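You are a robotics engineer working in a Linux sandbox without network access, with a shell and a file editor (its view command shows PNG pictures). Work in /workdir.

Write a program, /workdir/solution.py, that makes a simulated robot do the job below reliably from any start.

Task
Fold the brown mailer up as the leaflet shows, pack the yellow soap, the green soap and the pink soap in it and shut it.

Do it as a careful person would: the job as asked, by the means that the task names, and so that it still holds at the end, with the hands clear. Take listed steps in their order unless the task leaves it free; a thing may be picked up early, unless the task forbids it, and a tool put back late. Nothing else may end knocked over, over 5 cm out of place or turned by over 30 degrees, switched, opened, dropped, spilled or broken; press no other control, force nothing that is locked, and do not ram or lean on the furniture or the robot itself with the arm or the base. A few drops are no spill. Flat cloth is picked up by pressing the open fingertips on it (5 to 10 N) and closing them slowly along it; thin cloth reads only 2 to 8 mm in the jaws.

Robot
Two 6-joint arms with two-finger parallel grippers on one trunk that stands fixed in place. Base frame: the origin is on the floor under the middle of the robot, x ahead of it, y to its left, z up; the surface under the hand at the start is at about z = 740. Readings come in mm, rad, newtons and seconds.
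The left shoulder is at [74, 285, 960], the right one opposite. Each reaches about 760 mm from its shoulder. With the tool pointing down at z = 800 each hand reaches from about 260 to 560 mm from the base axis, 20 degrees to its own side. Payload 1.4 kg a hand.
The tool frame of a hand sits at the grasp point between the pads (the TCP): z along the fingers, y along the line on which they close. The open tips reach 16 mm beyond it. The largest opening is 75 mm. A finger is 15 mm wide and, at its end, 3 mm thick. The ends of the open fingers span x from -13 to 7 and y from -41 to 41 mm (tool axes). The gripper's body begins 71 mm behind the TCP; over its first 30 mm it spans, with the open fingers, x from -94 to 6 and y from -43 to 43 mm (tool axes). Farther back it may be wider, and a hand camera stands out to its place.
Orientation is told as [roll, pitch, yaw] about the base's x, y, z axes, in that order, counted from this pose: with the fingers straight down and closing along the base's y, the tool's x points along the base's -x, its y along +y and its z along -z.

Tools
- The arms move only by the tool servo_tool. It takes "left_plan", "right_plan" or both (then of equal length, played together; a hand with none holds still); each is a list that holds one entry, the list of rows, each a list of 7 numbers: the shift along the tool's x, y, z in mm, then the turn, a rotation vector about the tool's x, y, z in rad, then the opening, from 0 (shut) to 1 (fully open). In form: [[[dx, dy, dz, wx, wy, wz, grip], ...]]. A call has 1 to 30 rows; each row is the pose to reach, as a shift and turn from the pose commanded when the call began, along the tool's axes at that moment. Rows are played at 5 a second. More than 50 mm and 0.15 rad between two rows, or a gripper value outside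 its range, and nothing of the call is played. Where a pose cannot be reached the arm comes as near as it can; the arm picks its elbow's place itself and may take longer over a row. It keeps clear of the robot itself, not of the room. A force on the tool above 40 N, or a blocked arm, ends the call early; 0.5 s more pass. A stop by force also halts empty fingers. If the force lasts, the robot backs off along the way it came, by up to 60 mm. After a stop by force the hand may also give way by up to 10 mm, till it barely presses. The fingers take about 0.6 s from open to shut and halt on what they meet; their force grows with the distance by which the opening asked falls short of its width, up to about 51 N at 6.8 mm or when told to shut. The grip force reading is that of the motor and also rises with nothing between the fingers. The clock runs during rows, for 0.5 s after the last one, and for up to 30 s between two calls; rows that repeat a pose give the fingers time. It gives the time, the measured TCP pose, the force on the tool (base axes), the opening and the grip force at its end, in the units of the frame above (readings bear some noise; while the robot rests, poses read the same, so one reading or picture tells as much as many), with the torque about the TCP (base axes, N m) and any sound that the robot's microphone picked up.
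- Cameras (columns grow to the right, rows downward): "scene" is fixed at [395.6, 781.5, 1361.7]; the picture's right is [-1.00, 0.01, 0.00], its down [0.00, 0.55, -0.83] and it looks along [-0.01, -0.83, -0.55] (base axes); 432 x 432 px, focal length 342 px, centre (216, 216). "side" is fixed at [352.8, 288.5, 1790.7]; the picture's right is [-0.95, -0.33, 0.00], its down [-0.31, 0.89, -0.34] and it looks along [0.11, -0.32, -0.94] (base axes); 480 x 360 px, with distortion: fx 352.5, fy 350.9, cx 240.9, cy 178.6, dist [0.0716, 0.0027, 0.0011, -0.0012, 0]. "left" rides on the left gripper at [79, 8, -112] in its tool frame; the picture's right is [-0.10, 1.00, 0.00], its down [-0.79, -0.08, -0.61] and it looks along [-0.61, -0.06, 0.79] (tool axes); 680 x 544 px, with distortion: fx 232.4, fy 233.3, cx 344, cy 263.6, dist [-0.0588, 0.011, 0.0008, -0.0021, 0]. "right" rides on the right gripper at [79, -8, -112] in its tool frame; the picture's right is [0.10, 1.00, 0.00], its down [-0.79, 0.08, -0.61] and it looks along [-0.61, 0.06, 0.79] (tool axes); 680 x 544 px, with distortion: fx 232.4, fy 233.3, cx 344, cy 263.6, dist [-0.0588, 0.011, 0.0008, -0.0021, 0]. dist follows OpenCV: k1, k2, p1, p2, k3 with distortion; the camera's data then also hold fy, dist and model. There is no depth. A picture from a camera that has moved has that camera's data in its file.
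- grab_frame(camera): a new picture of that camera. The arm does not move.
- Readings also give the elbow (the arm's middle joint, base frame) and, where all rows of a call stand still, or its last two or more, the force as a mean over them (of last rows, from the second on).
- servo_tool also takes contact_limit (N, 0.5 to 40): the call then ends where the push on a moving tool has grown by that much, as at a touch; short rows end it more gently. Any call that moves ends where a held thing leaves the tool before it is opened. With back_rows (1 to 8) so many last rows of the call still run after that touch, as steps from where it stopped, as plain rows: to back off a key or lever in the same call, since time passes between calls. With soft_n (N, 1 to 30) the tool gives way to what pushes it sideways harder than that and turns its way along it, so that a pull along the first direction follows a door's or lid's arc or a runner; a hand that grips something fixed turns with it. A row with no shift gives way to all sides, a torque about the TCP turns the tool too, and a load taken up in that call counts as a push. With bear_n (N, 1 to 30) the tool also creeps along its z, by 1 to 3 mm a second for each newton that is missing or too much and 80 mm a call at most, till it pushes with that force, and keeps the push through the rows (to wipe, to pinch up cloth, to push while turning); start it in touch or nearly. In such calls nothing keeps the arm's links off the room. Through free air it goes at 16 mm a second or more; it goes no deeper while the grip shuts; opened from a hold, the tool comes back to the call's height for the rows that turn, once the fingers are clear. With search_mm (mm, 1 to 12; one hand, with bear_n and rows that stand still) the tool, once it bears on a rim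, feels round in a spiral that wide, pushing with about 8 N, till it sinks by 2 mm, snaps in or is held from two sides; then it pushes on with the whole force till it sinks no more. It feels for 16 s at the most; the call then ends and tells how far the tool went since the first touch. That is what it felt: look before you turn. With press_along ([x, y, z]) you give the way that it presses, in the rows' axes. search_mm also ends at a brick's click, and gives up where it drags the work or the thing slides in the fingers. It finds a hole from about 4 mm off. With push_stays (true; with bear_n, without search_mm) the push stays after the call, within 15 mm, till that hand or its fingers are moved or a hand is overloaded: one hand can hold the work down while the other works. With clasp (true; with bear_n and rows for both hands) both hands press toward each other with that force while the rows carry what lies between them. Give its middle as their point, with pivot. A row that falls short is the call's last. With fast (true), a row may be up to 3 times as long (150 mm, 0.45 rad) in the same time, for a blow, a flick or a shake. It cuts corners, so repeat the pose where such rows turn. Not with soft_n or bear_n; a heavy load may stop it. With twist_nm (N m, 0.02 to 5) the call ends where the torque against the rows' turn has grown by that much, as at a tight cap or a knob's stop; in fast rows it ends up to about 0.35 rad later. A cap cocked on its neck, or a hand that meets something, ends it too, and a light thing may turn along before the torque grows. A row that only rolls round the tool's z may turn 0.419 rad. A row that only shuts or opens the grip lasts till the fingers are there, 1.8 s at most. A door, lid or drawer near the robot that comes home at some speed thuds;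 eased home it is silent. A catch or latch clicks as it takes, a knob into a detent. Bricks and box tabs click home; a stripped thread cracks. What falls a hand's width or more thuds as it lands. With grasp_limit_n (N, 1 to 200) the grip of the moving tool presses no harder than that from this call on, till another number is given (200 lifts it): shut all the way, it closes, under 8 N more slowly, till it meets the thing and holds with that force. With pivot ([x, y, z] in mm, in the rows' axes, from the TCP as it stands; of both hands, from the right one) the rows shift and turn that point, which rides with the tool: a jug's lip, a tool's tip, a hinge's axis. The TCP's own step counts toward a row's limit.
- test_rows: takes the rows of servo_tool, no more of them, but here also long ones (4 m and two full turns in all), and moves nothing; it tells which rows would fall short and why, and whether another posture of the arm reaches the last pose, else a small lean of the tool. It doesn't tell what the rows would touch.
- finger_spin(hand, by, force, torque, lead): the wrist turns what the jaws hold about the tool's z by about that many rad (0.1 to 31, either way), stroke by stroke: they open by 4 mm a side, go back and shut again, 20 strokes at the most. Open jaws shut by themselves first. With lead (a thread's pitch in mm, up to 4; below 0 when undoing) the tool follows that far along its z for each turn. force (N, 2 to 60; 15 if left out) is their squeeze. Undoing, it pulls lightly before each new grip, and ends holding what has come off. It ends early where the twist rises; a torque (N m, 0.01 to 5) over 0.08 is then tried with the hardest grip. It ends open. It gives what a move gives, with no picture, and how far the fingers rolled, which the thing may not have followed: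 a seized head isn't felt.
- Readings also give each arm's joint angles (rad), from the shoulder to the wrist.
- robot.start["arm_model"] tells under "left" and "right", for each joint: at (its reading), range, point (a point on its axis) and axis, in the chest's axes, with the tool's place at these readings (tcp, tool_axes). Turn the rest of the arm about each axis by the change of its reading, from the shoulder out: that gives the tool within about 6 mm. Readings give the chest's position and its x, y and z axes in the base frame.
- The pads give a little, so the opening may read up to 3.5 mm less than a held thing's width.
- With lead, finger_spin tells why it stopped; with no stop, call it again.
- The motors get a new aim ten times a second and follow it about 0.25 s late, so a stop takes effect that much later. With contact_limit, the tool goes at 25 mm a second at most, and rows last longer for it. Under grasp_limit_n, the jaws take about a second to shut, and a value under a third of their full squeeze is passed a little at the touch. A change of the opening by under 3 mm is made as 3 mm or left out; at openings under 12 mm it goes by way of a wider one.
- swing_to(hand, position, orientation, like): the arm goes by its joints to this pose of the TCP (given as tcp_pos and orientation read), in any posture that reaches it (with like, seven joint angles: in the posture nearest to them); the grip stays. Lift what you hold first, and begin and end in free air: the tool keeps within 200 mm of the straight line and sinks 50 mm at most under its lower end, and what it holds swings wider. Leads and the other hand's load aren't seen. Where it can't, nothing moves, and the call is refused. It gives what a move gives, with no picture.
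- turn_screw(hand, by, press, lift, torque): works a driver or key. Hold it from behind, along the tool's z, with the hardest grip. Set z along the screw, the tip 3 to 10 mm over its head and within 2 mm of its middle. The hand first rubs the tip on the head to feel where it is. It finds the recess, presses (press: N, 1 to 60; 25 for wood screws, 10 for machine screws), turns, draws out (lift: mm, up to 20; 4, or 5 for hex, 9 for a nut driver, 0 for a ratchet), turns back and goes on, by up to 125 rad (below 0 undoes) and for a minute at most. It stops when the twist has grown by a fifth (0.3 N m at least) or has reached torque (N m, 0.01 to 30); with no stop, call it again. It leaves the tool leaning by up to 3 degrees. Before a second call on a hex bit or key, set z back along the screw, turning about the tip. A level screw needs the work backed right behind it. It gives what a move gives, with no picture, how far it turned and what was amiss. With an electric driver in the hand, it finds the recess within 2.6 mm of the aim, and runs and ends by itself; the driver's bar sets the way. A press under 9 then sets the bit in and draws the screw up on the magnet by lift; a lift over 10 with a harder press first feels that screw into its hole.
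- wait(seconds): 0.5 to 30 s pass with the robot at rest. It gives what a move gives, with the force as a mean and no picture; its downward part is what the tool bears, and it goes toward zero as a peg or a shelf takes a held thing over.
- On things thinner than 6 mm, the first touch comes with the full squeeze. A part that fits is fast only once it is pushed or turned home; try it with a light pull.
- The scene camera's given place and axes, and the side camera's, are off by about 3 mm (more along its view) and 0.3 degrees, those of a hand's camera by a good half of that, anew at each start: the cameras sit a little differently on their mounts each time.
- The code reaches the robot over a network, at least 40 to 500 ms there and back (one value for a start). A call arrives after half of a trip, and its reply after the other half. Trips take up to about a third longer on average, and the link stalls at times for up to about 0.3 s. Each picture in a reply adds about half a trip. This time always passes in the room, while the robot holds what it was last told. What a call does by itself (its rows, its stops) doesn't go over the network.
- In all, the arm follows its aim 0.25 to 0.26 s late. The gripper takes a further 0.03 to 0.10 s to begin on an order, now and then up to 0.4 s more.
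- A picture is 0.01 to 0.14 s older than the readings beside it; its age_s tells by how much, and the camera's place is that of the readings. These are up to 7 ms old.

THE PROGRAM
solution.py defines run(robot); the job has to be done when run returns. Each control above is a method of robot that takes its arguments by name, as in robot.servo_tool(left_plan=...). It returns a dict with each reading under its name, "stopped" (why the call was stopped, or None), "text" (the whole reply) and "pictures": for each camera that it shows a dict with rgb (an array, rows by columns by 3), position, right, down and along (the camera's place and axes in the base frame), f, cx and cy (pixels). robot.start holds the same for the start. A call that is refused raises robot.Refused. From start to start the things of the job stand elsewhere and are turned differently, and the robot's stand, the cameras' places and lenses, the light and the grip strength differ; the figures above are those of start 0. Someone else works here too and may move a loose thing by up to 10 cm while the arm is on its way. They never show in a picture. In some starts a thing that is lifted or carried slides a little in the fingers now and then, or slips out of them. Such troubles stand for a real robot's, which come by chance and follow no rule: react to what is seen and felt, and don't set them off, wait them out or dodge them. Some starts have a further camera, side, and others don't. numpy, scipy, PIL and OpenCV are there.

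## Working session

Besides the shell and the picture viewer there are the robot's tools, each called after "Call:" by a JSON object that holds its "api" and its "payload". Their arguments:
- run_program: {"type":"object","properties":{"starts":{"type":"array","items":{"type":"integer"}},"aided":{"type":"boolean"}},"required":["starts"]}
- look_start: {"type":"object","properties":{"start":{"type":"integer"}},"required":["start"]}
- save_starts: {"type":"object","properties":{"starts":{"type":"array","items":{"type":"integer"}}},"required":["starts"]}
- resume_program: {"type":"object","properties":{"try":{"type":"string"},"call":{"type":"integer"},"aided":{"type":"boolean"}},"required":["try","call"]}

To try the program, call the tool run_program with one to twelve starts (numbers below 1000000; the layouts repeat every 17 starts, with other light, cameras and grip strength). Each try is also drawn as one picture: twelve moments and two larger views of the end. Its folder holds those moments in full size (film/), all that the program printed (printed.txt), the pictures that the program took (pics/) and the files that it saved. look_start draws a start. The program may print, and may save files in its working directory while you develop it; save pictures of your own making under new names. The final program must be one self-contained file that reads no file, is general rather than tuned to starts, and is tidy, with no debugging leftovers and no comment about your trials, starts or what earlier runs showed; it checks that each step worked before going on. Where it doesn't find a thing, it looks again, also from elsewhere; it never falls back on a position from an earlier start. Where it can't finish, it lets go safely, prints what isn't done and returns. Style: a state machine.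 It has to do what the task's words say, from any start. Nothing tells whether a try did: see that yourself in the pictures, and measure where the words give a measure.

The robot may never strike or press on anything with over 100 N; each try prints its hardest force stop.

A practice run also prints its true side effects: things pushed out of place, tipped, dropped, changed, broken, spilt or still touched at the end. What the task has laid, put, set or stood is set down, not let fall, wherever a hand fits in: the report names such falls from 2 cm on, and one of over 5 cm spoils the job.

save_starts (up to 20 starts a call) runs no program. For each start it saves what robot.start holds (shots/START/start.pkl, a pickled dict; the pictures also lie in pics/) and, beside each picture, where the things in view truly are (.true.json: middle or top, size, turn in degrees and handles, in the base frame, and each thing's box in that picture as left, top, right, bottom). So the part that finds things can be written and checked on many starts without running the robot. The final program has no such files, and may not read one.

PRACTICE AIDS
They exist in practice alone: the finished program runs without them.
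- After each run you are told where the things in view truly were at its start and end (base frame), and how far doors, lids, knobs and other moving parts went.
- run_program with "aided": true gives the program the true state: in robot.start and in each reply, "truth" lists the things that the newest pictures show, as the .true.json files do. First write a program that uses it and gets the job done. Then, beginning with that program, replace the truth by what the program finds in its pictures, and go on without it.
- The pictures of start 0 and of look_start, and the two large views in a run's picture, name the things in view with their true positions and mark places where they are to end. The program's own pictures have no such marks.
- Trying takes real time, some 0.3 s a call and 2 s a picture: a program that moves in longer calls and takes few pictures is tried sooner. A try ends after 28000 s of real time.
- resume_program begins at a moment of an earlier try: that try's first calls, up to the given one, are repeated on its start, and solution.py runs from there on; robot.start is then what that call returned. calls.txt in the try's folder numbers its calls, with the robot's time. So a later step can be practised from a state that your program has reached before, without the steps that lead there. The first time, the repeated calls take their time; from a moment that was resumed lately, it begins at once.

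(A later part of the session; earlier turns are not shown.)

View /workdir/tmp/m.png

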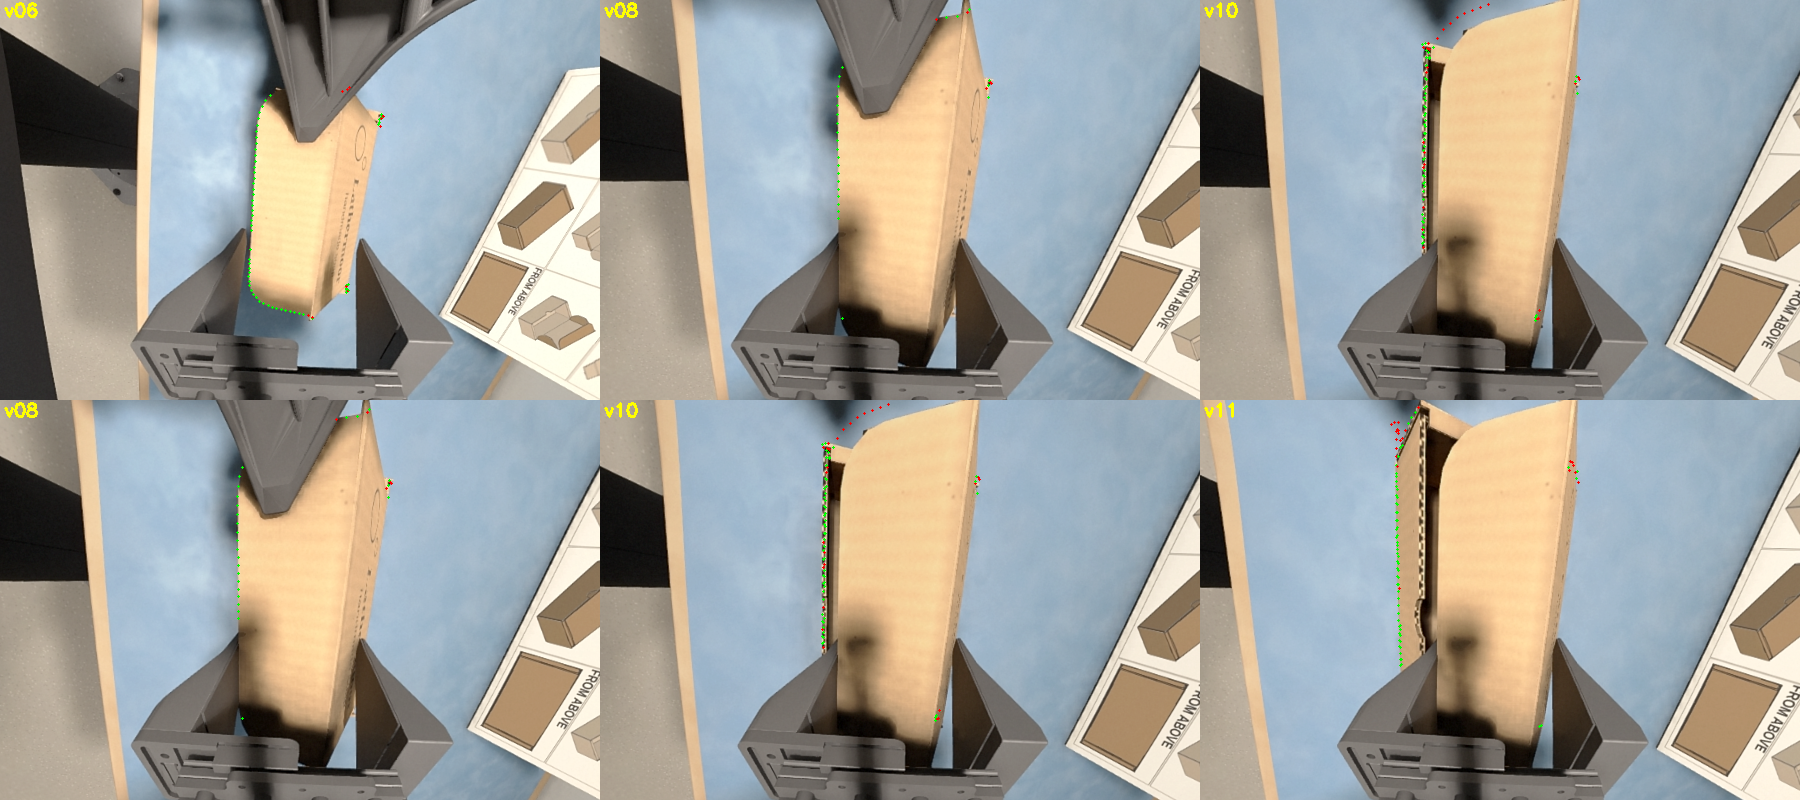

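```bash
cd /workdir; ls; ls dev; ls runs | tail -15; wc -l dev/*.py
```

```text
dev
pics
runs
shots
solution.py
start0
tmp
tools.py
__pycache__
clear.pkl
core.py
dbg.py
dry.py
exp.py
job.py
lab.py
last.sh
lid.sh
log.txt
model.py
ops.py
outline.py
plan.py
see.py
show.py
st_a.pkl
st_b.pkl
st_c.pkl
st_d.pkl
st_e.pkl
st_f.pkl
st_g.pkl
st_h.pkl
st_i.pkl
st_j.pkl
st_k.pkl
st_l.pkl
st_m.pkl
st_n.pkl
st_o.pkl
st_p.pkl
st_q.pkl
st_r.pkl
st_s.pkl
st_t.pkl
t1.py
t10.py
t11.py
t12.py
t13.py
t14.py
t15.py
t2.py
t3.py
t4.py
t5.py
t6.py
t7.py
t8.py
t9.py
track.py
061_start0
062_start0
063_start0
064_start0
065_start0
066_start0
067_start0
068_start0
069_start0
070_start0
071_start0
072_start0
073_start0
074_start0
075_start0
  226 dev/core.py
   29 dev/dbg.py
   40 dev/dry.py
    5 dev/exp.py
  129 dev/job.py
   74 dev/lab.py
   95 dev/model.py
  346 dev/ops.py
   46 dev/outline.py
   52 dev/plan.py
   82 dev/see.py
   11 dev/show.py
   12 dev/t1.py
    6 dev/t10.py
   10 dev/t11.py
   22 dev/t12.py
   15 dev/t13.py
   13 dev/t14.py
    6 dev/t15.py
   37 dev/t2.py
   18 dev/t3.py
   21 dev/t4.py
    8 dev/t5.py
   13 dev/t6.py
   12 dev/t7.py
   18 dev/t8.py
   26 dev/t9.py
  156 dev/track.py
 1528 total
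```

```bash
cd /workdir/dev; cat core.py
```

```text
import copy
import numpy as np, cv2
from scipy.spatial.transform import Rotation as Rot

R_DOWN = np.diag([-1.0, 1.0, -1.0])
EX, EY, EZ = np.eye(3)
rad, deg = np.radians, np.degrees

def vec(*a): return np.array(a, float)
def unit(v): return np.asarray(v, float) / np.linalg.norm(v)
def rotv(w):
    return cv2.Rodrigues(np.asarray(w, float).reshape(3))[0]
def logr(R): return Rot.from_matrix(R).as_rotvec()
def pose(R=None, p=(0, 0, 0)):
    T = np.eye(4)
    if R is not None: T[:3, :3] = R
    T[:3, 3] = p
    return T
def inv(T): return pose(T[:3, :3].T, -T[:3, :3].T @ T[:3, 3])
def apply(T, P): return np.asarray(P, float) @ T[:3, :3].T + T[:3, 3]
def hinge(point, axis, ang):
    R = rotv(np.asarray(axis, float) * ang)
    return pose(R, np.asarray(point, float) - R @ np.asarray(point, float))
def from_rpy(o): return Rot.from_euler('xyz', o).as_matrix() @ R_DOWN
def to_rpy(R): return Rot.from_matrix(R @ R_DOWN.T).as_euler('xyz')
def between(A, B, t):
    return pose(A[:3, :3] @ rotv(t * logr(A[:3, :3].T @ B[:3, :3])), A[:3, 3] + t * (B[:3, 3] - A[:3, 3]))
def gap(A, B):
    return np.linalg.norm(A[:3, 3] - B[:3, 3]), np.linalg.norm(logr(A[:3, :3].T @ B[:3, :3]))

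class Kin:
    USED = [0, 1, 3, 4, 5, 6]
    def __init__(s, m, chest=(0, 0, 960)):
        u = s.USED
        s.at = np.array(m['at'])[u]; s.lo, s.hi = np.array(m['range'])[u].T
        s.pt = np.array(m['point'])[u] + chest
        s.ax = np.array([unit(a) for a in np.array(m['axis'])[u]])
        U, _, V = np.linalg.svd(np.array(m['tool_axes']).T)
        s.T0 = pose(U @ V, np.array(m['tcp']) + chest)
    def chain(s, q):
        T = np.eye(4); P = []; A = []
        for i in range(6):
            P.append(apply(T, s.pt[i])); A.append(T[:3, :3] @ s.ax[i])
            T = T @ hinge(s.pt[i], s.ax[i], q[i] - s.at[i])
        return T @ s.T0, np.array(P), np.array(A)
    def fk(s, q): return s.chain(q)[0]
    def ik(s, goal, q0, n=40):
        q = np.array(q0, float)
        for _ in range(n):
            T, P, A = s.chain(q)
            e = np.r_[goal[:3, 3] - T[:3, 3], 200 * logr(goal[:3, :3] @ T[:3, :3].T)]
            if np.linalg.norm(e) < 0.2: break
            J = np.vstack([np.cross(A, T[:3, 3] - P).T, 200 * A.T])
            d = np.linalg.solve(J.T @ J + 100 * np.eye(6), J.T @ e)
            q = np.clip(q + d * min(1, 0.4 / np.abs(d).max()), s.lo, s.hi)
        return q, np.linalg.norm(e)

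def arm_ik(side, T):
    """Joint angles for a tool pose, and the least margin (rad) to a joint limit; None if out of reach."""
    sg = 1.0 if side == 'left' else -1.0
    x, z = T[:3, 0], T[:3, 2]
    w = T[:3, 3] - 44.0 * x - 166.3 * z - vec(60, 300 * sg, 960)
    az = np.arctan2(w[1], w[0])
    er, et = vec(np.cos(az), np.sin(az), 0), vec(-np.sin(az), np.cos(az), 0)
    d = unit(vec(z @ er, z[2]))
    r, h = np.hypot(w[0], w[1]) - 20 - 74 * d[0], w[2] - 74 * d[1]
    L1, L2, off = 264.0, np.hypot(245, 60), np.arctan2(60, 245)
    D = np.hypot(r, h)
    if D > L1 + L2 - 1 or D < 60: return None, -1.0
    up = np.arctan2(h, r) + np.arccos((L1**2 + D**2 - L2**2) / (2 * L1 * D))
    inner = np.arccos((L1**2 + L2**2 - D**2) / (2 * L1 * L2))
    q2, q3 = np.pi / 2 - up, np.pi - inner + off
    q4 = (np.pi / 2 - q2 - q3) - np.arctan2(d[1], d[0])
    q4 = (q4 + np.pi) % (2 * np.pi) - np.pi
    lean = np.arcsin(np.clip(z @ et, -1, 1))
    a5 = -d[1] * er + d[0] * EZ
    roll = np.arctan2(np.cross(-a5, x) @ z, -a5 @ x)
    q = vec(-sg * az, q2, q3, q4, np.pi / 2 + sg * lean, -sg * roll)
    lo, hi = vec(-2.58, -1.53, 0.035, -1.535, 0.035, -2.059), vec(3.02, 2.06, 3.05, 1.535, 3.106, 2.059)
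    return q, float(min((q - lo).min(), (hi - q).min(), q3 - off))

SIDES = ('left', 'right')

def arm_points(side, T):
    """Shoulder, elbow, knee and wrist, and the six joint axes; None if the pose is out of reach."""
    q, _ = arm_ik(side, T)
    if q is None: return None
    sg = 1.0 if side == 'left' else -1.0
    er = vec(np.cos(q[0]), -sg * np.sin(q[0]), 0)
    shoulder = vec(60, 300 * sg, 960) + 20 * er
    elbow = shoulder + 264 * (np.sin(q[1]) * er + np.cos(q[1]) * EZ)
    a = np.pi / 2 - q[1] - q[2] - q[3]
    wrist = apply(T, (-44, 0, -166.3)); knee = wrist - 74 * (np.cos(a) * er + np.sin(a) * EZ)
    et = np.cross(EZ, er)
    return np.array([shoulder - 20 * er, shoulder, elbow, knee, wrist, wrist]), np.array([EZ, et, et, et, np.cos(a) * EZ - np.sin(a) * er, T[:3, 2]])

STIFF = vec(330, 600, 400, 25, 13, 14) * 1000   # N mm a rad, of the six joints

def leaning(side, T, force, point):
    """The pose to command so that the tool stays at T while it pushes with that force at that point of itself."""
    joints = arm_points(side, T)
    if joints is None: return T
    P, A = joints
    turn = np.cross(A, apply(T, point) - P) @ force / STIFF
    for p, a, t in zip(P[::-1], A[::-1], turn[::-1]): T = hinge(p, a, t) @ T
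    return T

def arm_balls(side, T, width=75.0):
    """The arm as balls (x, y, z, radius), or None if the pose is out of reach."""
    joints = arm_points(side, T)
    if joints is None: return None
    sg = 1.0 if side == 'left' else -1.0
    (_, _, elbow, knee, wrist, _), out = joints[0], joints[1][4]
    w = width / 2
    hand = [(-44, 0, -115, 35), (88, 8 * sg, -118, 21), (35, 0, -120, 12)]
    for s in (-1, 1):
        hand += [(0, s * w, 6, 12), (-10, s * (w + 4), -16, 18), (-22, s * (w + 10), -42, 24), (-72, s * (w + 8), -62, 20),
                 (-72, s * 22, -78, 28), (-14, s * 22, -78, 28)]
    hand = np.array(hand, float); hand[:, :3] = apply(T, hand[:, :3])
    arm = [(*wrist, 37), (*(wrist + 66 * out), 37), (*(wrist + 33 * out), 37), (*knee, 53)]
    arm += [(*(knee + t * (elbow - knee)), 40) for t in (0.25, 0.5, 0.75)]
    return np.vstack([hand, arm])

def body_gap(A):
    """How far the balls keep from the plate that carries the arms."""
    if A is None: return -999.0
    d = np.maximum(np.abs(A[:, :3] - (0, 0, 866)) - (146, 420, 26), 0)
    return float((np.linalg.norm(d, axis=1) - A[:, 3]).min())

def balls_gap(A, B):
    if A is None or B is None: return -999.0
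    return float((np.linalg.norm(A[:, None, :3] - B[None, :, :3], axis=2) - A[:, None, 3] - B[None, :, 3]).min())

class Cam:
    def __init__(s, d):
        s.rgb = d.get('rgb'); s.p = np.array(d['position'], float)
        U, _, V = np.linalg.svd(np.array([d['right'], d['down'], d['along']], float).T)
        s.R = U @ V
        s.f = vec(d['f'], d.get('fy', d['f'])); s.c = vec(d['cx'], d['cy'])
        s.dist = np.array(d.get('dist', [0] * 5), float)
    def placed(s, T):
        c = copy.copy(s); c.R, c.p = T[:3, :3].copy(), T[:3, 3].copy()
        return c
    def project(s, P):
        Q = (np.asarray(P, float) - s.p) @ s.R
        z = np.maximum(Q[..., 2], 1e-3)
        x, y = Q[..., 0] / z, Q[..., 1] / z
        k1, k2, p1, p2, k3 = s.dist
        r2 = np.minimum(x * x + y * y, 9)
        k = 1 + r2 * (k1 + r2 * (k2 + r2 * k3))
        return np.stack([x * k + 2 * p1 * x * y + p2 * (r2 + 2 * x * x), y * k + p1 * (r2 + 2 * y * y) + 2 * p2 * x * y], -1) * s.f + s.c
    def rays(s, uv):
        K = np.array([[s.f[0], 0, s.c[0]], [0, s.f[1], s.c[1]], [0, 0, 1]])
        n = cv2.undistortPointsIter(np.asarray(uv, float).reshape(-1, 1, 2), K, s.dist, None, None, (3, 20, 1e-6)).reshape(-1, 2)
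        return np.c_[n, np.ones(len(n))] @ s.R.T
    def on_plane(s, uv, z):
        d = s.rays(uv)
        return s.p + d * ((z - s.p[2]) / d[:, 2:])

class Rig:
    def __init__(s, robot):
        s.robot = robot; s.take(robot.start)
        s.cmd = {h: s.tcp(h) for h in SIDES}
        s.grip = {h: min(1.0, s.last[h + '_gripper_width'] / 74.9) for h in SIDES}
    def take(s, r):
        if 'left_tcp_pos' in r: s.last = r
        if 'truth' in r: s.truth = {t['name'].replace('brown mailer ', ''): t for t in r['truth']}
        return r
    def tcp(s, h): return pose(from_rpy(s.last[h + '_orientation']), s.last[h + '_tcp_pos'])
    def force(s, h): return np.array(s.last.get(h + '_mean force', s.last[h + '_wrist_force']))
    def width(s, h): return s.last[h + '_gripper_width']
    def wait(s, t=0.5): return s.take(s.robot.wait(seconds=t))
    def snap(s, name): return Cam(s.take(s.robot.grab_frame(camera=name))['pictures'][name])
    def swing(s, h, T):
        q, _ = arm_ik(h, T)
        r = s.take(s.robot.swing_to(hand=h, position=T[:3, 3].tolist(), orientation=to_rpy(T[:3, :3]).tolist(), like=np.insert(q, 2, 0).tolist()))
        s.cmd[h] = T.copy()
        return r
    def rows(s, plans, **kw):
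        n = max(len(p) for p in plans.values())
        for k in range(0, n, 30):
            args = {}
            for h, p in plans.items():
                p = (p + [p[-1]] * n)[k:min(n, k + 30)]
                B = inv(s.cmd[h])
                args[h + '_plan'] = [[[*map(float, (B @ T)[:3, 3]), *map(float, logr((B @ T)[:3, :3])), float(g)] for T, g in p]]
            r = s.take(s.robot.servo_tool(**args, **kw))
            for h, p in plans.items():
                s.cmd[h], s.grip[h] = p[min(len(p), k + 30) - 1]
                if r['stopped'] or h + ' hand out of reach' in r['text']: s.cmd[h] = s.tcp(h)
            if r['stopped'] or 'hand out of reach' in r['text']: break
        return r
    def path(s, h, goals, grip=None, step=30.0, turn=0.13, hold=0):
        g = s.grip[h] if grip is None else grip
        out = []; A = s.cmd[h]
        for B in (goals if isinstance(goals, list) else [goals]):
            d, a = gap(A, B)
            n = max(1, int(np.ceil(max(d / step, a / turn) - 1e-6)))
            out += [(between(A, B, (i + 1) / n), g) for i in range(n)]
            A = B
        return out + [out[-1]] * hold
    def go(s, h, goals, grip=None, step=30.0, turn=0.13, hold=0, **kw):
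        return s.rows({h: s.path(h, goals, grip, step, turn, hold)}, **kw)
    def jaws(s, h, g, **kw): return s.rows({h: [(s.cmd[h], g)]}, **kw)

def tool(p, z=(0, 0, -1), x=(-1, 0, 0)):
    z = unit(z); x = np.asarray(x, float); x = unit(x - (x @ z) * z)
    return pose(np.c_[x, np.cross(z, x), z], p)

def arm_fk(side, q):
    sg = 1.0 if side == 'left' else -1.0
    er = vec(np.cos(q[0]), -sg * np.sin(q[0]), 0); et = np.cross(EZ, er)
    way = lambda a: np.cos(a) * er + np.sin(a) * EZ
    a1 = np.pi / 2 - q[1]; a2 = a1 - q[2]; a3 = a2 - q[3]
    wrist = vec(60, 300 * sg, 960) + 20 * er + 264 * way(a1) + 245 * way(a2) + 60 * way(a2 + np.pi / 2) + 74 * way(a3)
    lean = sg * (q[4] - np.pi / 2)
    z = np.cos(lean) * way(a3) + np.sin(lean) * et
    x = rotv(z * -sg * q[5]) @ -way(a3 + np.pi / 2)
    return tool(wrist + 44.0 * x + 166.3 * z, z, x)

def turn_through(side, A, B):
    """Poses from A to B: the grasp point goes straight, and the wrist turns the way that its joints allow."""
    qa, qb = arm_ik(side, A)[0], arm_ik(side, B)[0]
    if qa is None or qb is None: return [B]
    n = 1 + int(np.abs(qb - qa).max() / 0.5)
    return [pose(arm_fk(side, qa + t * (qb - qa))[:3, :3], A[:3, 3] + t * (B[:3, 3] - A[:3, 3])) for t in np.arange(1, n) / n] + [B]
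```

```bash
cd /workdir/dev; cat model.py lab.py job.py
```

```text
from core import *
from scipy.spatial import ConvexHull

HALF = 1.5          # half the card's thickness

def _mirror(pts): return pts + [(-x, y) for x, y in reversed(pts)]
def _panels():
    tuck = [(83, 214.1), (83, 251), (81.3, 259.4), (76.6, 266.6), (69.4, 271.3), (61, 273)]
    P = {'base': (None, None, None, [(98.3, -51.5), (98.3, 51.5), (-98.3, 51.5), (-98.3, -51.5)]),
         'front': ('base', (0, -51.5), (-1, 0), _mirror([(95, -51.5), (95, -115.5), (12, -115.5), (10, -109), (5, -104.8)])),
         'back': ('base', (0, 51.5), (1, 0), _mirror([(95, 51.5), (95, 114.8)])),
         'lid': ('back', (0, 114.8), (1, 0), _mirror([(86.5, 114.8), (86.5, 214.1)])),
         'tuck': ('lid', (0, 214.1), (1, 0), _mirror(tuck))}
    ear = [(95, 55.5), (139, 55.5), (143.2, 60), (143.2, 97), (117.5, 111.5), (95, 112.8)]
    wing = [(86.5, 117.7), (95, 118.7), (103, 121.3), (112, 126.5), (122, 135), (132, 147), (141, 160), (141, 189.5), (86.5, 209)]
    for s, k in ((-1, 'L'), (1, 'R')):
        side = lambda pts, f=1: [(s * x, f * y) for x, y in pts]
        both = lambda pts: side(pts) + side(pts[::-1], -1)
        ax = (0, -s)
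        P['fear' + k] = ('front', (s * 95, 0), ax, side(ear, -1))
        P['bear' + k] = ('back', (s * 95, 0), ax, side(ear))
        P['wing' + k] = ('lid', (s * 86.5, 0), ax, side(wing))
        P['outer' + k] = ('base', (s * 98.3, 0), ax, both([(98.3, 53.4), (161.3, 53.4)]))
        P['top' + k] = ('outer' + k, (s * 161.3, 0), ax, both([(161.3, 49.4), (168.1, 49.2)]))
        P['inner' + k] = ('top' + k, (s * 168.1, 0), ax, both([(168.1, 49.2), (230.5, 46.6)]))
    return P

PANELS = _panels()
NAMES = list(PANELS)
IDX = {n: i for i, n in enumerate(NAMES)}
PARENT = [IDX.get(PANELS[n][0], -1) for n in NAMES]
PIVOT = np.array([(*(PANELS[n][1] or (0, 0)), 0) for n in NAMES], float)
AXIS = np.array([(*(PANELS[n][2] or (0, 0)), 0) for n in NAMES], float)
POLY = [np.array([(x, y, 0) for x, y in PANELS[n][3]], float) for n in NAMES]
MOVES = np.eye(len(NAMES), dtype=bool)      # MOVES[i, j]: hinge j moves panel i
for _i, _p in enumerate(PARENT):
    if _p >= 0: MOVES[_i] |= MOVES[_p]
ATLAS = np.full((840, 1000), 255, np.uint8)  # panel number at each half millimetre of the flat blank
for _i, _p in enumerate(POLY):
    cv2.fillPoly(ATLAS, [np.round((_p[:, :2] + (250, 130)) * 32).astype(np.int32)], _i, shift=4)

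def panel_at(P):
    u = np.clip(np.round((P[..., 0] + 250) * 2), 0, 999).astype(int)
    v = np.clip(np.round((P[..., 1] + 130) * 2), 0, 839).astype(int)
    return ATLAS[v, u]

def _samples(step=4.0):
    """Points on the panels' rims: place, outward normal, panel, and the hinge it lies on (0 for a cut edge)."""
    out = []
    for i, poly in enumerate(POLY):
        for a, b in zip(poly, np.roll(poly, -1, 0)):
            n = max(1, int(round(np.linalg.norm(b - a) / step)))
            o = np.cross(unit(b - a), EZ)
            if panel_at((a + b) / 2 - o) != i: o = -o
            for t in (np.arange(n) + 0.5) / n:
                p = a + t * (b - a); j = int(panel_at(p + 1.2 * o))
                if j == 255 or (PARENT[j] != i and PARENT[i] != j): out.append((*p, *o, i, 0))
                elif PARENT[j] == i: out.append((*p, *o, i, j))
    for s in (-1, 1):
        for y in (-7, -2.4, 2.4, 7):
            out += [(s * 89.2, y, 0, s, 0, 0, 0, 0), (s * 94.2, y, 0, -s, 0, 0, 0, 0)]
        out += [(s * 91.7, 11, 0, 0, -1, 0, 0, 0), (s * 91.7, -11, 0, 0, 1, 0, 0, 0)]
    out = np.array(out)
    return out[:, :3], out[:, 3:6], out[:, 6].astype(int), out[:, 7].astype(int)
RIM_P, RIM_OUT, RIM_PANEL, RIM_HINGE = _samples()

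def frames(T, ang):
    F = [T]
    for i in range(1, len(NAMES)):
        F.append(F[PARENT[i]] @ hinge(PIVOT[i], AXIS[i], ang[i]))
    return np.array(F)

def cast(F, eye, P):
    """For rays from eye through P: the nearest panel met (-1: none) and where (1 = at P)."""
    R, t = F[:, :3, :3], F[:, :3, 3]
    e = np.einsum('kji,kj->ki', R, eye - t)
    d = np.einsum('kji,nj->kni', R, P - eye)
    s = -e[:, None, 2] / np.where(np.abs(d[..., 2]) < 1e-9, 1e-9, d[..., 2])
    hit = (panel_at(e[:, None] + s[..., None] * d) == np.arange(len(F))[:, None]) & (s > 0)
    return np.where(hit, s, np.inf)

def hand_parts(width):
    """Convex pieces of a gripper, as corner points in its tool frame."""
    box = lambda x, y, z: np.array([(a, b, c) for a in x for b in y for c in z], float)
    ring = lambda r, z: np.array([(-44 + r * np.cos(a), r * np.sin(a), c) for a in np.arange(12) * np.pi / 6 for c in z])
    parts = []
    for s in (-1, 1):
        w = s * width / 2
        neck = box((-25.5, 6.8), (w, w + 7.2 * s), [-12])
        parts.append(np.vstack([box((-3.5, 6.5), (w, w + 2.2 * s), [16.5]), box((-13, 6.6), (w, w + 4 * s), [6]), neck]))
        parts.append(np.vstack([neck, box((-55, 7), (w, w + 22 * s), [-47]), box((-62, 7), (w, w + 24 * s), [-60])]))
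        parts.append(np.vstack([box((-55, -50), (w, w + 20 * s), [-46]), box((-94, -50), (w, w + 22 * s), (-58, -72))]))
        parts.append(box((-94, 7), (w - 30 * s, w + 25 * s), (-59, -73)))
    parts += [box((-94, 7), (-44, 44), (-72, -92)), ring(31, (-92, -215)), box((-20, 90), (-14, 14), (-124, -100))]
    return parts
from dbg import *
TIP=vec(1.5,0,18)
def tipose(p,z=(0,0,-1),x=(0,-1,0),tip=TIP):
    T=tool(p,z,x); T[:3,3]-=T[:3,:3]@tip; return T
def lean(az,tilt):
    """tool z that points down, tilted by tilt degrees toward azimuth az (box frame, 0=+X, 90=+Y)"""
    return vec(np.sin(rad(tilt))*np.cos(rad(az)),np.sin(rad(tilt))*np.sin(rad(az)),-np.cos(rad(tilt)))
class Lab(Rig):
    def __init__(s,robot):
        s.ang=np.zeros(NH); s.M=None; s.n=0; s.calls=0; s.rec=[]
        super().__init__(robot); s.fix={h:np.eye(4) for h in SIDES}; s.sag={h:np.eye(4) for h in SIDES}; s.shots=[]; s.mount={h:nominal_mount(h) for h in SIDES}
    def take(s,r):
        super().take(r); s.calls+=1
        for line in r['text'].split('\n'):
            if not line.startswith(('stops so','left_','right_','time_s','chest','taken','left joints allow','right joints allow')) or 'short' in line: log('   >',line)
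        if 'hand out of reach' in r['text'] and s.calls>1 and getattr(s,'strict',1): raise SystemExit
        if 'truth' in r:
            T,s.ang=true_state(s.truth,s.ang)
            if T is not None: s.M=T
        return r
    def rows(s,plans,**kw):
        r=super().rows(plans,**kw)
        if 'left_joint angles' in r:
            s.rec.append(dict(cmd=dict(s.cmd),kw=kw,moved=list(plans),**{k:v for k,v in r.items() if k not in ('truth','pictures')})); pickle.dump(s.rec,open('rec.pkl','wb'))
        return r
    def dump(s,name):
        pickle.dump((s.cmd,s.grip,s.fix,s.ang,s.M,s.mount,s.calls,s.sag),open(f'/workdir/dev/st_{name}.pkl','wb')); log('DUMP',name,'call',s.calls-1+getattr(s,'c0',0))
    def load(s,name): s.mleft=s.mright=1; s.cmd,s.grip,s.fix,s.ang,s.M,s.mount,s.calls,s.sag=pickle.load(open(f'/workdir/dev/st_{name}.pkl','rb'))
    def W(s,h,T): return [s.W(h,t) for t in T] if isinstance(T,list) else s.sagged(h,inv(s.fix[h])@s.M@T)
    def sagged(s,h,T): return pose(s.sag[h][:3,:3]@T[:3,:3],T[:3,3]+s.sag[h][:3,3])
    def settle(s,h): T=s.tcp(h); s.sag[h]=pose(s.cmd[h][:3,:3]@T[:3,:3].T,s.cmd[h][:3,3]-T[:3,3])
    def where(s,h,tip=TIP): return apply(inv(s.M)@s.fix[h]@s.tcp(h),tip)
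    def hands(s): return {h:(s.tcp(h),s.width(h),s.fix[h]) for h in SIDES}
    def to(s,h,T,**k):
        G=s.W(h,T)
        for t in (G if isinstance(G,list) else [G]):
            if arm_ik(h,t)[1]<0: log('  unreachable',h,apply(inv(s.M),t[:3,3]),arm_ik(h,t))
        r=s.go(h,G,**k)
        return r
    def view(s,name):
        c=s.snap(name)
        if name in SIDES:
            if s.width(name)>74 and not getattr(s,'m'+name,0):
                m,q=find_mount(name,c,s.width(name)); log('  mount',name,m[:3,3],round(q,2))
                if q>.6: s.mount[name]=m; setattr(s,'m'+name,1)
            c=c.placed(s.tcp(name)@s.mount[name])
        return View(c,s.hands(),name if name in SIDES else None,s.fix.get(name))
    def calib(s,h,big=False):
        v=s.view(h)
        r=fit([v],s.M,s.ang,np.zeros(6),np.zeros(NH),[[5,5,5,.06,.06,.06] if big else [3,3,3,.025,.025,.025]],(24,16,10,6,4,3) if big else (12,8,5,3))
        s.fix[h]=v.fix
        log('  calib',h,r['x'][-6:-3],deg(r['x'][-3:]),'hit',r['hit'].sum().round(),'/',r['seen'].sum())
        s.keep(v); return v
    def keep(s,v):
        imsave(f'v{s.n:02d}.png',overlay(v,s.M,s.ang,1)); s.n+=1
    def pic(s,*names):
        for n in names: s.keep(s.view(n))
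    def say(s,tag,*hs):
        log(tag,' '.join(f"{h[0]}:{s.where(h)} F{s.M[:3,:3].T@s.force(h)} w{s.width(h):.1f}" for h in hs),'|',tstr(s.truth))
    def pin(s,h,p,z=(0,0,-1),x=(0,-1,0),n=8):
        s.to(h,tipose([p[0],p[1],6],z,x),grip=0)
        kw={} 
        r=s.rows({h:[(s.cmd[h],0)]*8},bear_n=n,push_stays=True,press_along=(s.cmd[h][:3,:3].T@vec(0,0,-1)).tolist())
        s.cmd[h]=s.tcp(h)
        return r
    def ts(s): return ' '.join(x for x in tstr(s.truth).split() if not x.endswith('=0') and not x.endswith('=-0'))
    def rep(s,tag,h,tip=TIP):
        s.calib(h); log(tag,h[0],s.where(h,tip),'F',s.M[:3,:3].T@s.force(h),'w',s.width(h),s.ts())
    def park(s,h):
        sg=1 if h=='left' else -1
        s.go(h,tool([300,330*sg,960],x=(-1,0,0)),step=45)
M0=pose(rotv(EZ*rad(-105)),(371,-9,741.5))
def check(L,R,wl=0,wr=30,M=M0):
    A=arm_balls('left',M@L,wl); print('L',deg(arm_ik('left',M@L)[1]),[(round(deg(arm_ik('right',M@r)[1])),round(balls_gap(A,arm_balls('right',M@r,wr))),round(body_gap(arm_balls('right',M@r,wr)))) for r in R])
from lab import *
HAND={1:'right',-1:'left'}
def side(s,T):
    """A pose that was laid out for the right hand, mirrored for the left if s<0."""
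    if isinstance(T,list): return [side(s,t) for t in T]
    return T if s>0 else np.diag([-1.,1,1,1])@T@np.diag([1.,-1,1,1])
def up(T,dz,dx=0,dy=0): return pose(None,(dx,dy,dz))@T
FWD=(0,-1,0); OUT=(1,0,0)
def pad(w): return vec(1.5,-w/2,18)       # tip of the outer finger of the right hand, camera to the front
class Job(Lab):
    def __init__(s,robot):
        super().__init__(robot); s.data=[]; s.dry=type(robot).__name__=='Fake'
        if s.dry: robot.job=s
    def mv(s,sd,T,grip=None,step=45,turn=0.14,**k):
        return s.to(HAND[sd],side(sd,T),grip=None if grip is None else grip/75,step=step,turn=turn,**k)
    def here(s,sd):
        h=HAND[sd]; T=s.cmd[h]; S=s.sag[h]
        return side(sd,inv(s.M)@s.fix[h]@pose(S[:3,:3].T@T[:3,:3],T[:3,3]-S[:3,3]))
    def push(s,sd,T,F,tip=TIP):
        """Laid-out pose -> the pose to ask for so that the tool pushes with F there."""
        m=vec(sd,1,1)
        return side(sd,inv(s.M)@leaning(HAND[sd],s.M@side(sd,T),s.M[:3,:3]@(m*F),vec(1,sd,1)*tip))
    def real(s,sd): return side(sd,inv(s.M)@s.fix[HAND[sd]]@s.tcp(HAND[sd]))
    def expect(s,**k):
        if s.dry:
            for n,v in k.items(): s.ang[[IDX[m] for m in ([n] if n in IDX else [n+'L',n+'R'])]]=rad(v)
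    def note(s,tag):
        if s.dry: s.robot.tag=tag
        else: log(f"== {tag} t={s.last['time_s']:.0f} call={s.calls-1}")
    def look(s,sd,tag='',big=False,tip=TIP,free=False):
        if s.dry: return
        h=HAND[sd]
        if free: s.settle(h)
        v=s.view(h); before=s.fix[h].copy()
        r=fit([v],s.M,s.ang,np.zeros(6),np.zeros(NH),[[5,5,5,.06,.06,.06] if big else [3,3,3,.025,.025,.025]],(24,16,10,6,4,3) if big else (12,8,5,3))
        s.fix[h]=v.fix; s.keep(v)
        pickle.dump(dict(h=h,cam=v.cam,hands=s.hands(),before=before,M=s.M,ang=s.ang,truth=s.truth,tag=tag),open(f'd{s.n-1:02d}.pkl','wb'))
        log(f'v{s.n-1:02d}',tag,h[0],apply(s.real(sd),tip),'F',s.M[:3,:3].T@s.force(h),f'w{s.width(h):.0f}',f"hit{r['hit'].sum()/max(1,r['seen'].sum()):.2f}",'d',np.linalg.norm(r['x'][-6:-3]).round(1),*(['sag',s.sag[h][:3,3]] if free else []),s.ts())
    def stay(s,t):
        if not s.dry: s.wait(t)
    # ---- holding
    def pinpose(s,x,y,tilt=30): return tipose([x,y,1.5],lean(180,tilt),OUT,vec(5,0,17))
    def pin(s,sd,x,y,w=60,depth=11,tilt=30,via=[]):
        T=s.pinpose(x,y,tilt)
        s.mv(sd,via+[up(T,14)],grip=w)
        s.mv(sd,up(T,-depth),step=9)
    def unpin(s,sd,dz=16): return [up(s.real(sd),dz)]
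    def drag(s,sd,goal):
        """The hand is pinning lightly: slide the blank to goal."""
        h=HAND[sd]; want=goal@inv(s.M)@s.fix[h]@s.tcp(h); want=inv(s.fix[h])@want
        press=s.cmd[h][2,3]-s.tcp(h)[2,3]
        s.go(h,up(want,press),step=20,turn=0.08)
        if s.dry: s.M=goal
    # ---- walls
    def pry(s,sd,y,hinge_x=95,L=48.2,to=54,name=None):
        P=lambda x,z: tipose([x,y,z],lean(180,10),FWD,pad(30))
        x0=hinge_x+L
        s.mv(sd,P(x0+5,25),grip=30); s.look(sd,'pry',tip=pad(30))
        s.mv(sd,[P(x0+4,4),P(x0+4,-4),P(x0-15,-4)],step=7)
        s.mv(sd,[P(hinge_x+(L-16)*np.cos(rad(a)),(L-3.5)*np.sin(rad(a))-1) for a in np.arange(0,to+1,4.5)],step=8)
        s.look(sd,'pried',tip=pad(30))
        s.mv(sd,up(s.real(sd),8,22))
    def rod(s,e,a,x,r=45,off=0,tilt=56,az=180):
        p=apply(hinge((0,e*51.5,0),e*EX,rad(a)),(x,e*(51.5+r),-off))
        return tipose(p,lean(az,tilt),FWD)
    def overfold(s,sd,e,to=146,via=[]):
        w='back' if e>0 else 'front'; s.note(w+' over')
        R=lambda a,x,r=45,off=6: s.rod(e,a,x,r=r,off=off,az=180 if e>0 else np.interp(a,[50,130],[180,150]))
        s.mv(sd,via+[R(28,170,34)],grip=0); s.look(sd,'rod')
        s.mv(sd,[R(28,110,34),R(33,84,34),R(55,80,36),R(75,78,40)]+[R(a,76) for a in np.linspace(95,to,5)],step=14)
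        s.expect(**{w:to}); s.look(sd,w+' over'); s.stay(5)
        s.mv(sd,[R(a,76) for a in np.arange(to,74,-15)]+[R(72,180,off=10)],step=25); s.expect(**{w:88}); s.look(sd,w+' set')
    def start(s):
        s.note('start')
        s.rows({h:s.path(h,tool([300,sg*300,940]),step=45) for h,sg in (('left',1),('right',-1))})
        s.mv(-1,up(s.pinpose(0,0),90)); s.look(-1,'first',True)
        s.pin(-1,0,0,75,5)
        s.drag(-1,pose(rotv(EZ*rad(-90)),(s.M[0,3]-5,10,741.5))); s.look(-1,'dragged',True)
    def back1(s):
        s.note('back1')
        s.pin(-1,60,70,via=s.unpin(-1)); s.look(-1,'pinned')
        s.mv(1,tipose([150,72,90],x=FWD)); s.look(1,'first',True)
        s.pry(1,72); s.expect(bearR=20)
        s.pin(-1,70,-15,50,via=s.unpin(-1),tilt=35)
    def lift(s,sd,e):
        w='back' if e>0 else 'front'; ear=w[0]+'earR'; s.note(w+' lift')
        R=lambda *a,**k: s.rod(e,*a,r=30 if e>0 else 40,**k)
        s.mv(sd,[up(R(0,165),25)],grip=0); s.look(sd,'rod')
        s.mv(sd,[R(0,155,off=-2),R(0,104,off=-2)],step=12); s.expect(**{ear:35})
        s.mv(sd,[R(a,x,off=o) for a,x,o in ((12,98,0),(25,88,3),(40,80,5),(55,78,7),(70,78,8),(85,78,8))],step=12)
        s.expect(**{w:80,ear:15}); s.look(sd,w+' up'); s.stay(2)
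        s.mv(sd,[R(85,170,off=12)]); s.expect(**{w:43}); s.look(sd,w+' set')
    def outward(s):
        s.note('outward')
        if s.M[0,3]<350:
            s.mv(-1,up(s.here(-1),6))
            s.drag(-1,pose(rotv(EZ*rad(-90)),(358,10,741.5))); s.look(-1,'dragged',True)
    def front1(s):
        s.note('front1')
        s.pin(-1,60,-70,via=s.unpin(-1))
        s.mv(1,[tipose([175,0,50],lean(180,30),FWD)])
        s.pry(1,-72); s.expect(fearR=20)
        s.pin(-1,70,10,50,via=s.unpin(-1),tilt=35)
    def walls2(s):
        s.note('walls2')
        s.pin(-1,200,0,75,via=s.unpin(-1,25),depth=13); s.look(-1,'pin2')
        s.overfold(1,1,via=[s.rod(1,0,195,r=-60,off=-35),s.rod(1,28,195,34)]); s.overfold(1,-1,via=[s.rod(1,40,195),s.rod(-1,28,195,34)])
    # ---- two hands
    def both(s,fn,grip=None,step=45,turn=0.14,hands=(1,-1),hold=0,**k):
        G={}
        for sd in hands:
            T=fn(sd) if callable(fn) else fn
            G[HAND[sd]]=s.W(HAND[sd],side(sd,T if isinstance(T,list) else [T]))
        return s.both_w(G,grip,step,turn,hold,**k)
    def both_w(s,G,grip=None,step=45,turn=0.14,hold=0,**k):
        plans={h:[] for h in G}; A={h:s.cmd[h] for h in G}; g0={h:s.grip[h] for h in G}
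        for i in range(len(next(iter(G.values())))):
            n=max(1,*[int(np.ceil(max(gap(A[h],G[h][i])[0]/step,gap(A[h],G[h][i])[1]/turn)-1e-6)) for h in G])
            for h in G:
                if arm_ik(h,G[h][i])[1]<0: log('  unreachable',h,i,G[h][i][:3,3])
                if isinstance(grip,list): gs=np.linspace(g0[h],grip[i]/75,n+1)[1:]; g0[h]=gs[-1]
                else: gs=[s.grip[h] if grip is None else grip/75]*n
                plans[h]+=[(between(A[h],G[h][i],(j+1)/n),gs[j]) for j in range(n)]; A[h]=G[h][i]
        return s.rows({h:p+[p[-1]]*hold for h,p in plans.items()},**k)
    def looks(s,*a,**k):
        for sd in (1,-1): s.look(sd,*a,**k)
    def travel(s,fn,grip=None,hands=(1,-1),**k):
        G={HAND[sd]:s.W(HAND[sd],side(sd,fn(sd) if callable(fn) else fn)) for sd in hands}
        return s.rows({h:s.path(h,turn_through(h,s.cmd[h],T),None if grip is None else grip/75,45,.14) for h,T in G.items()},**k)
```

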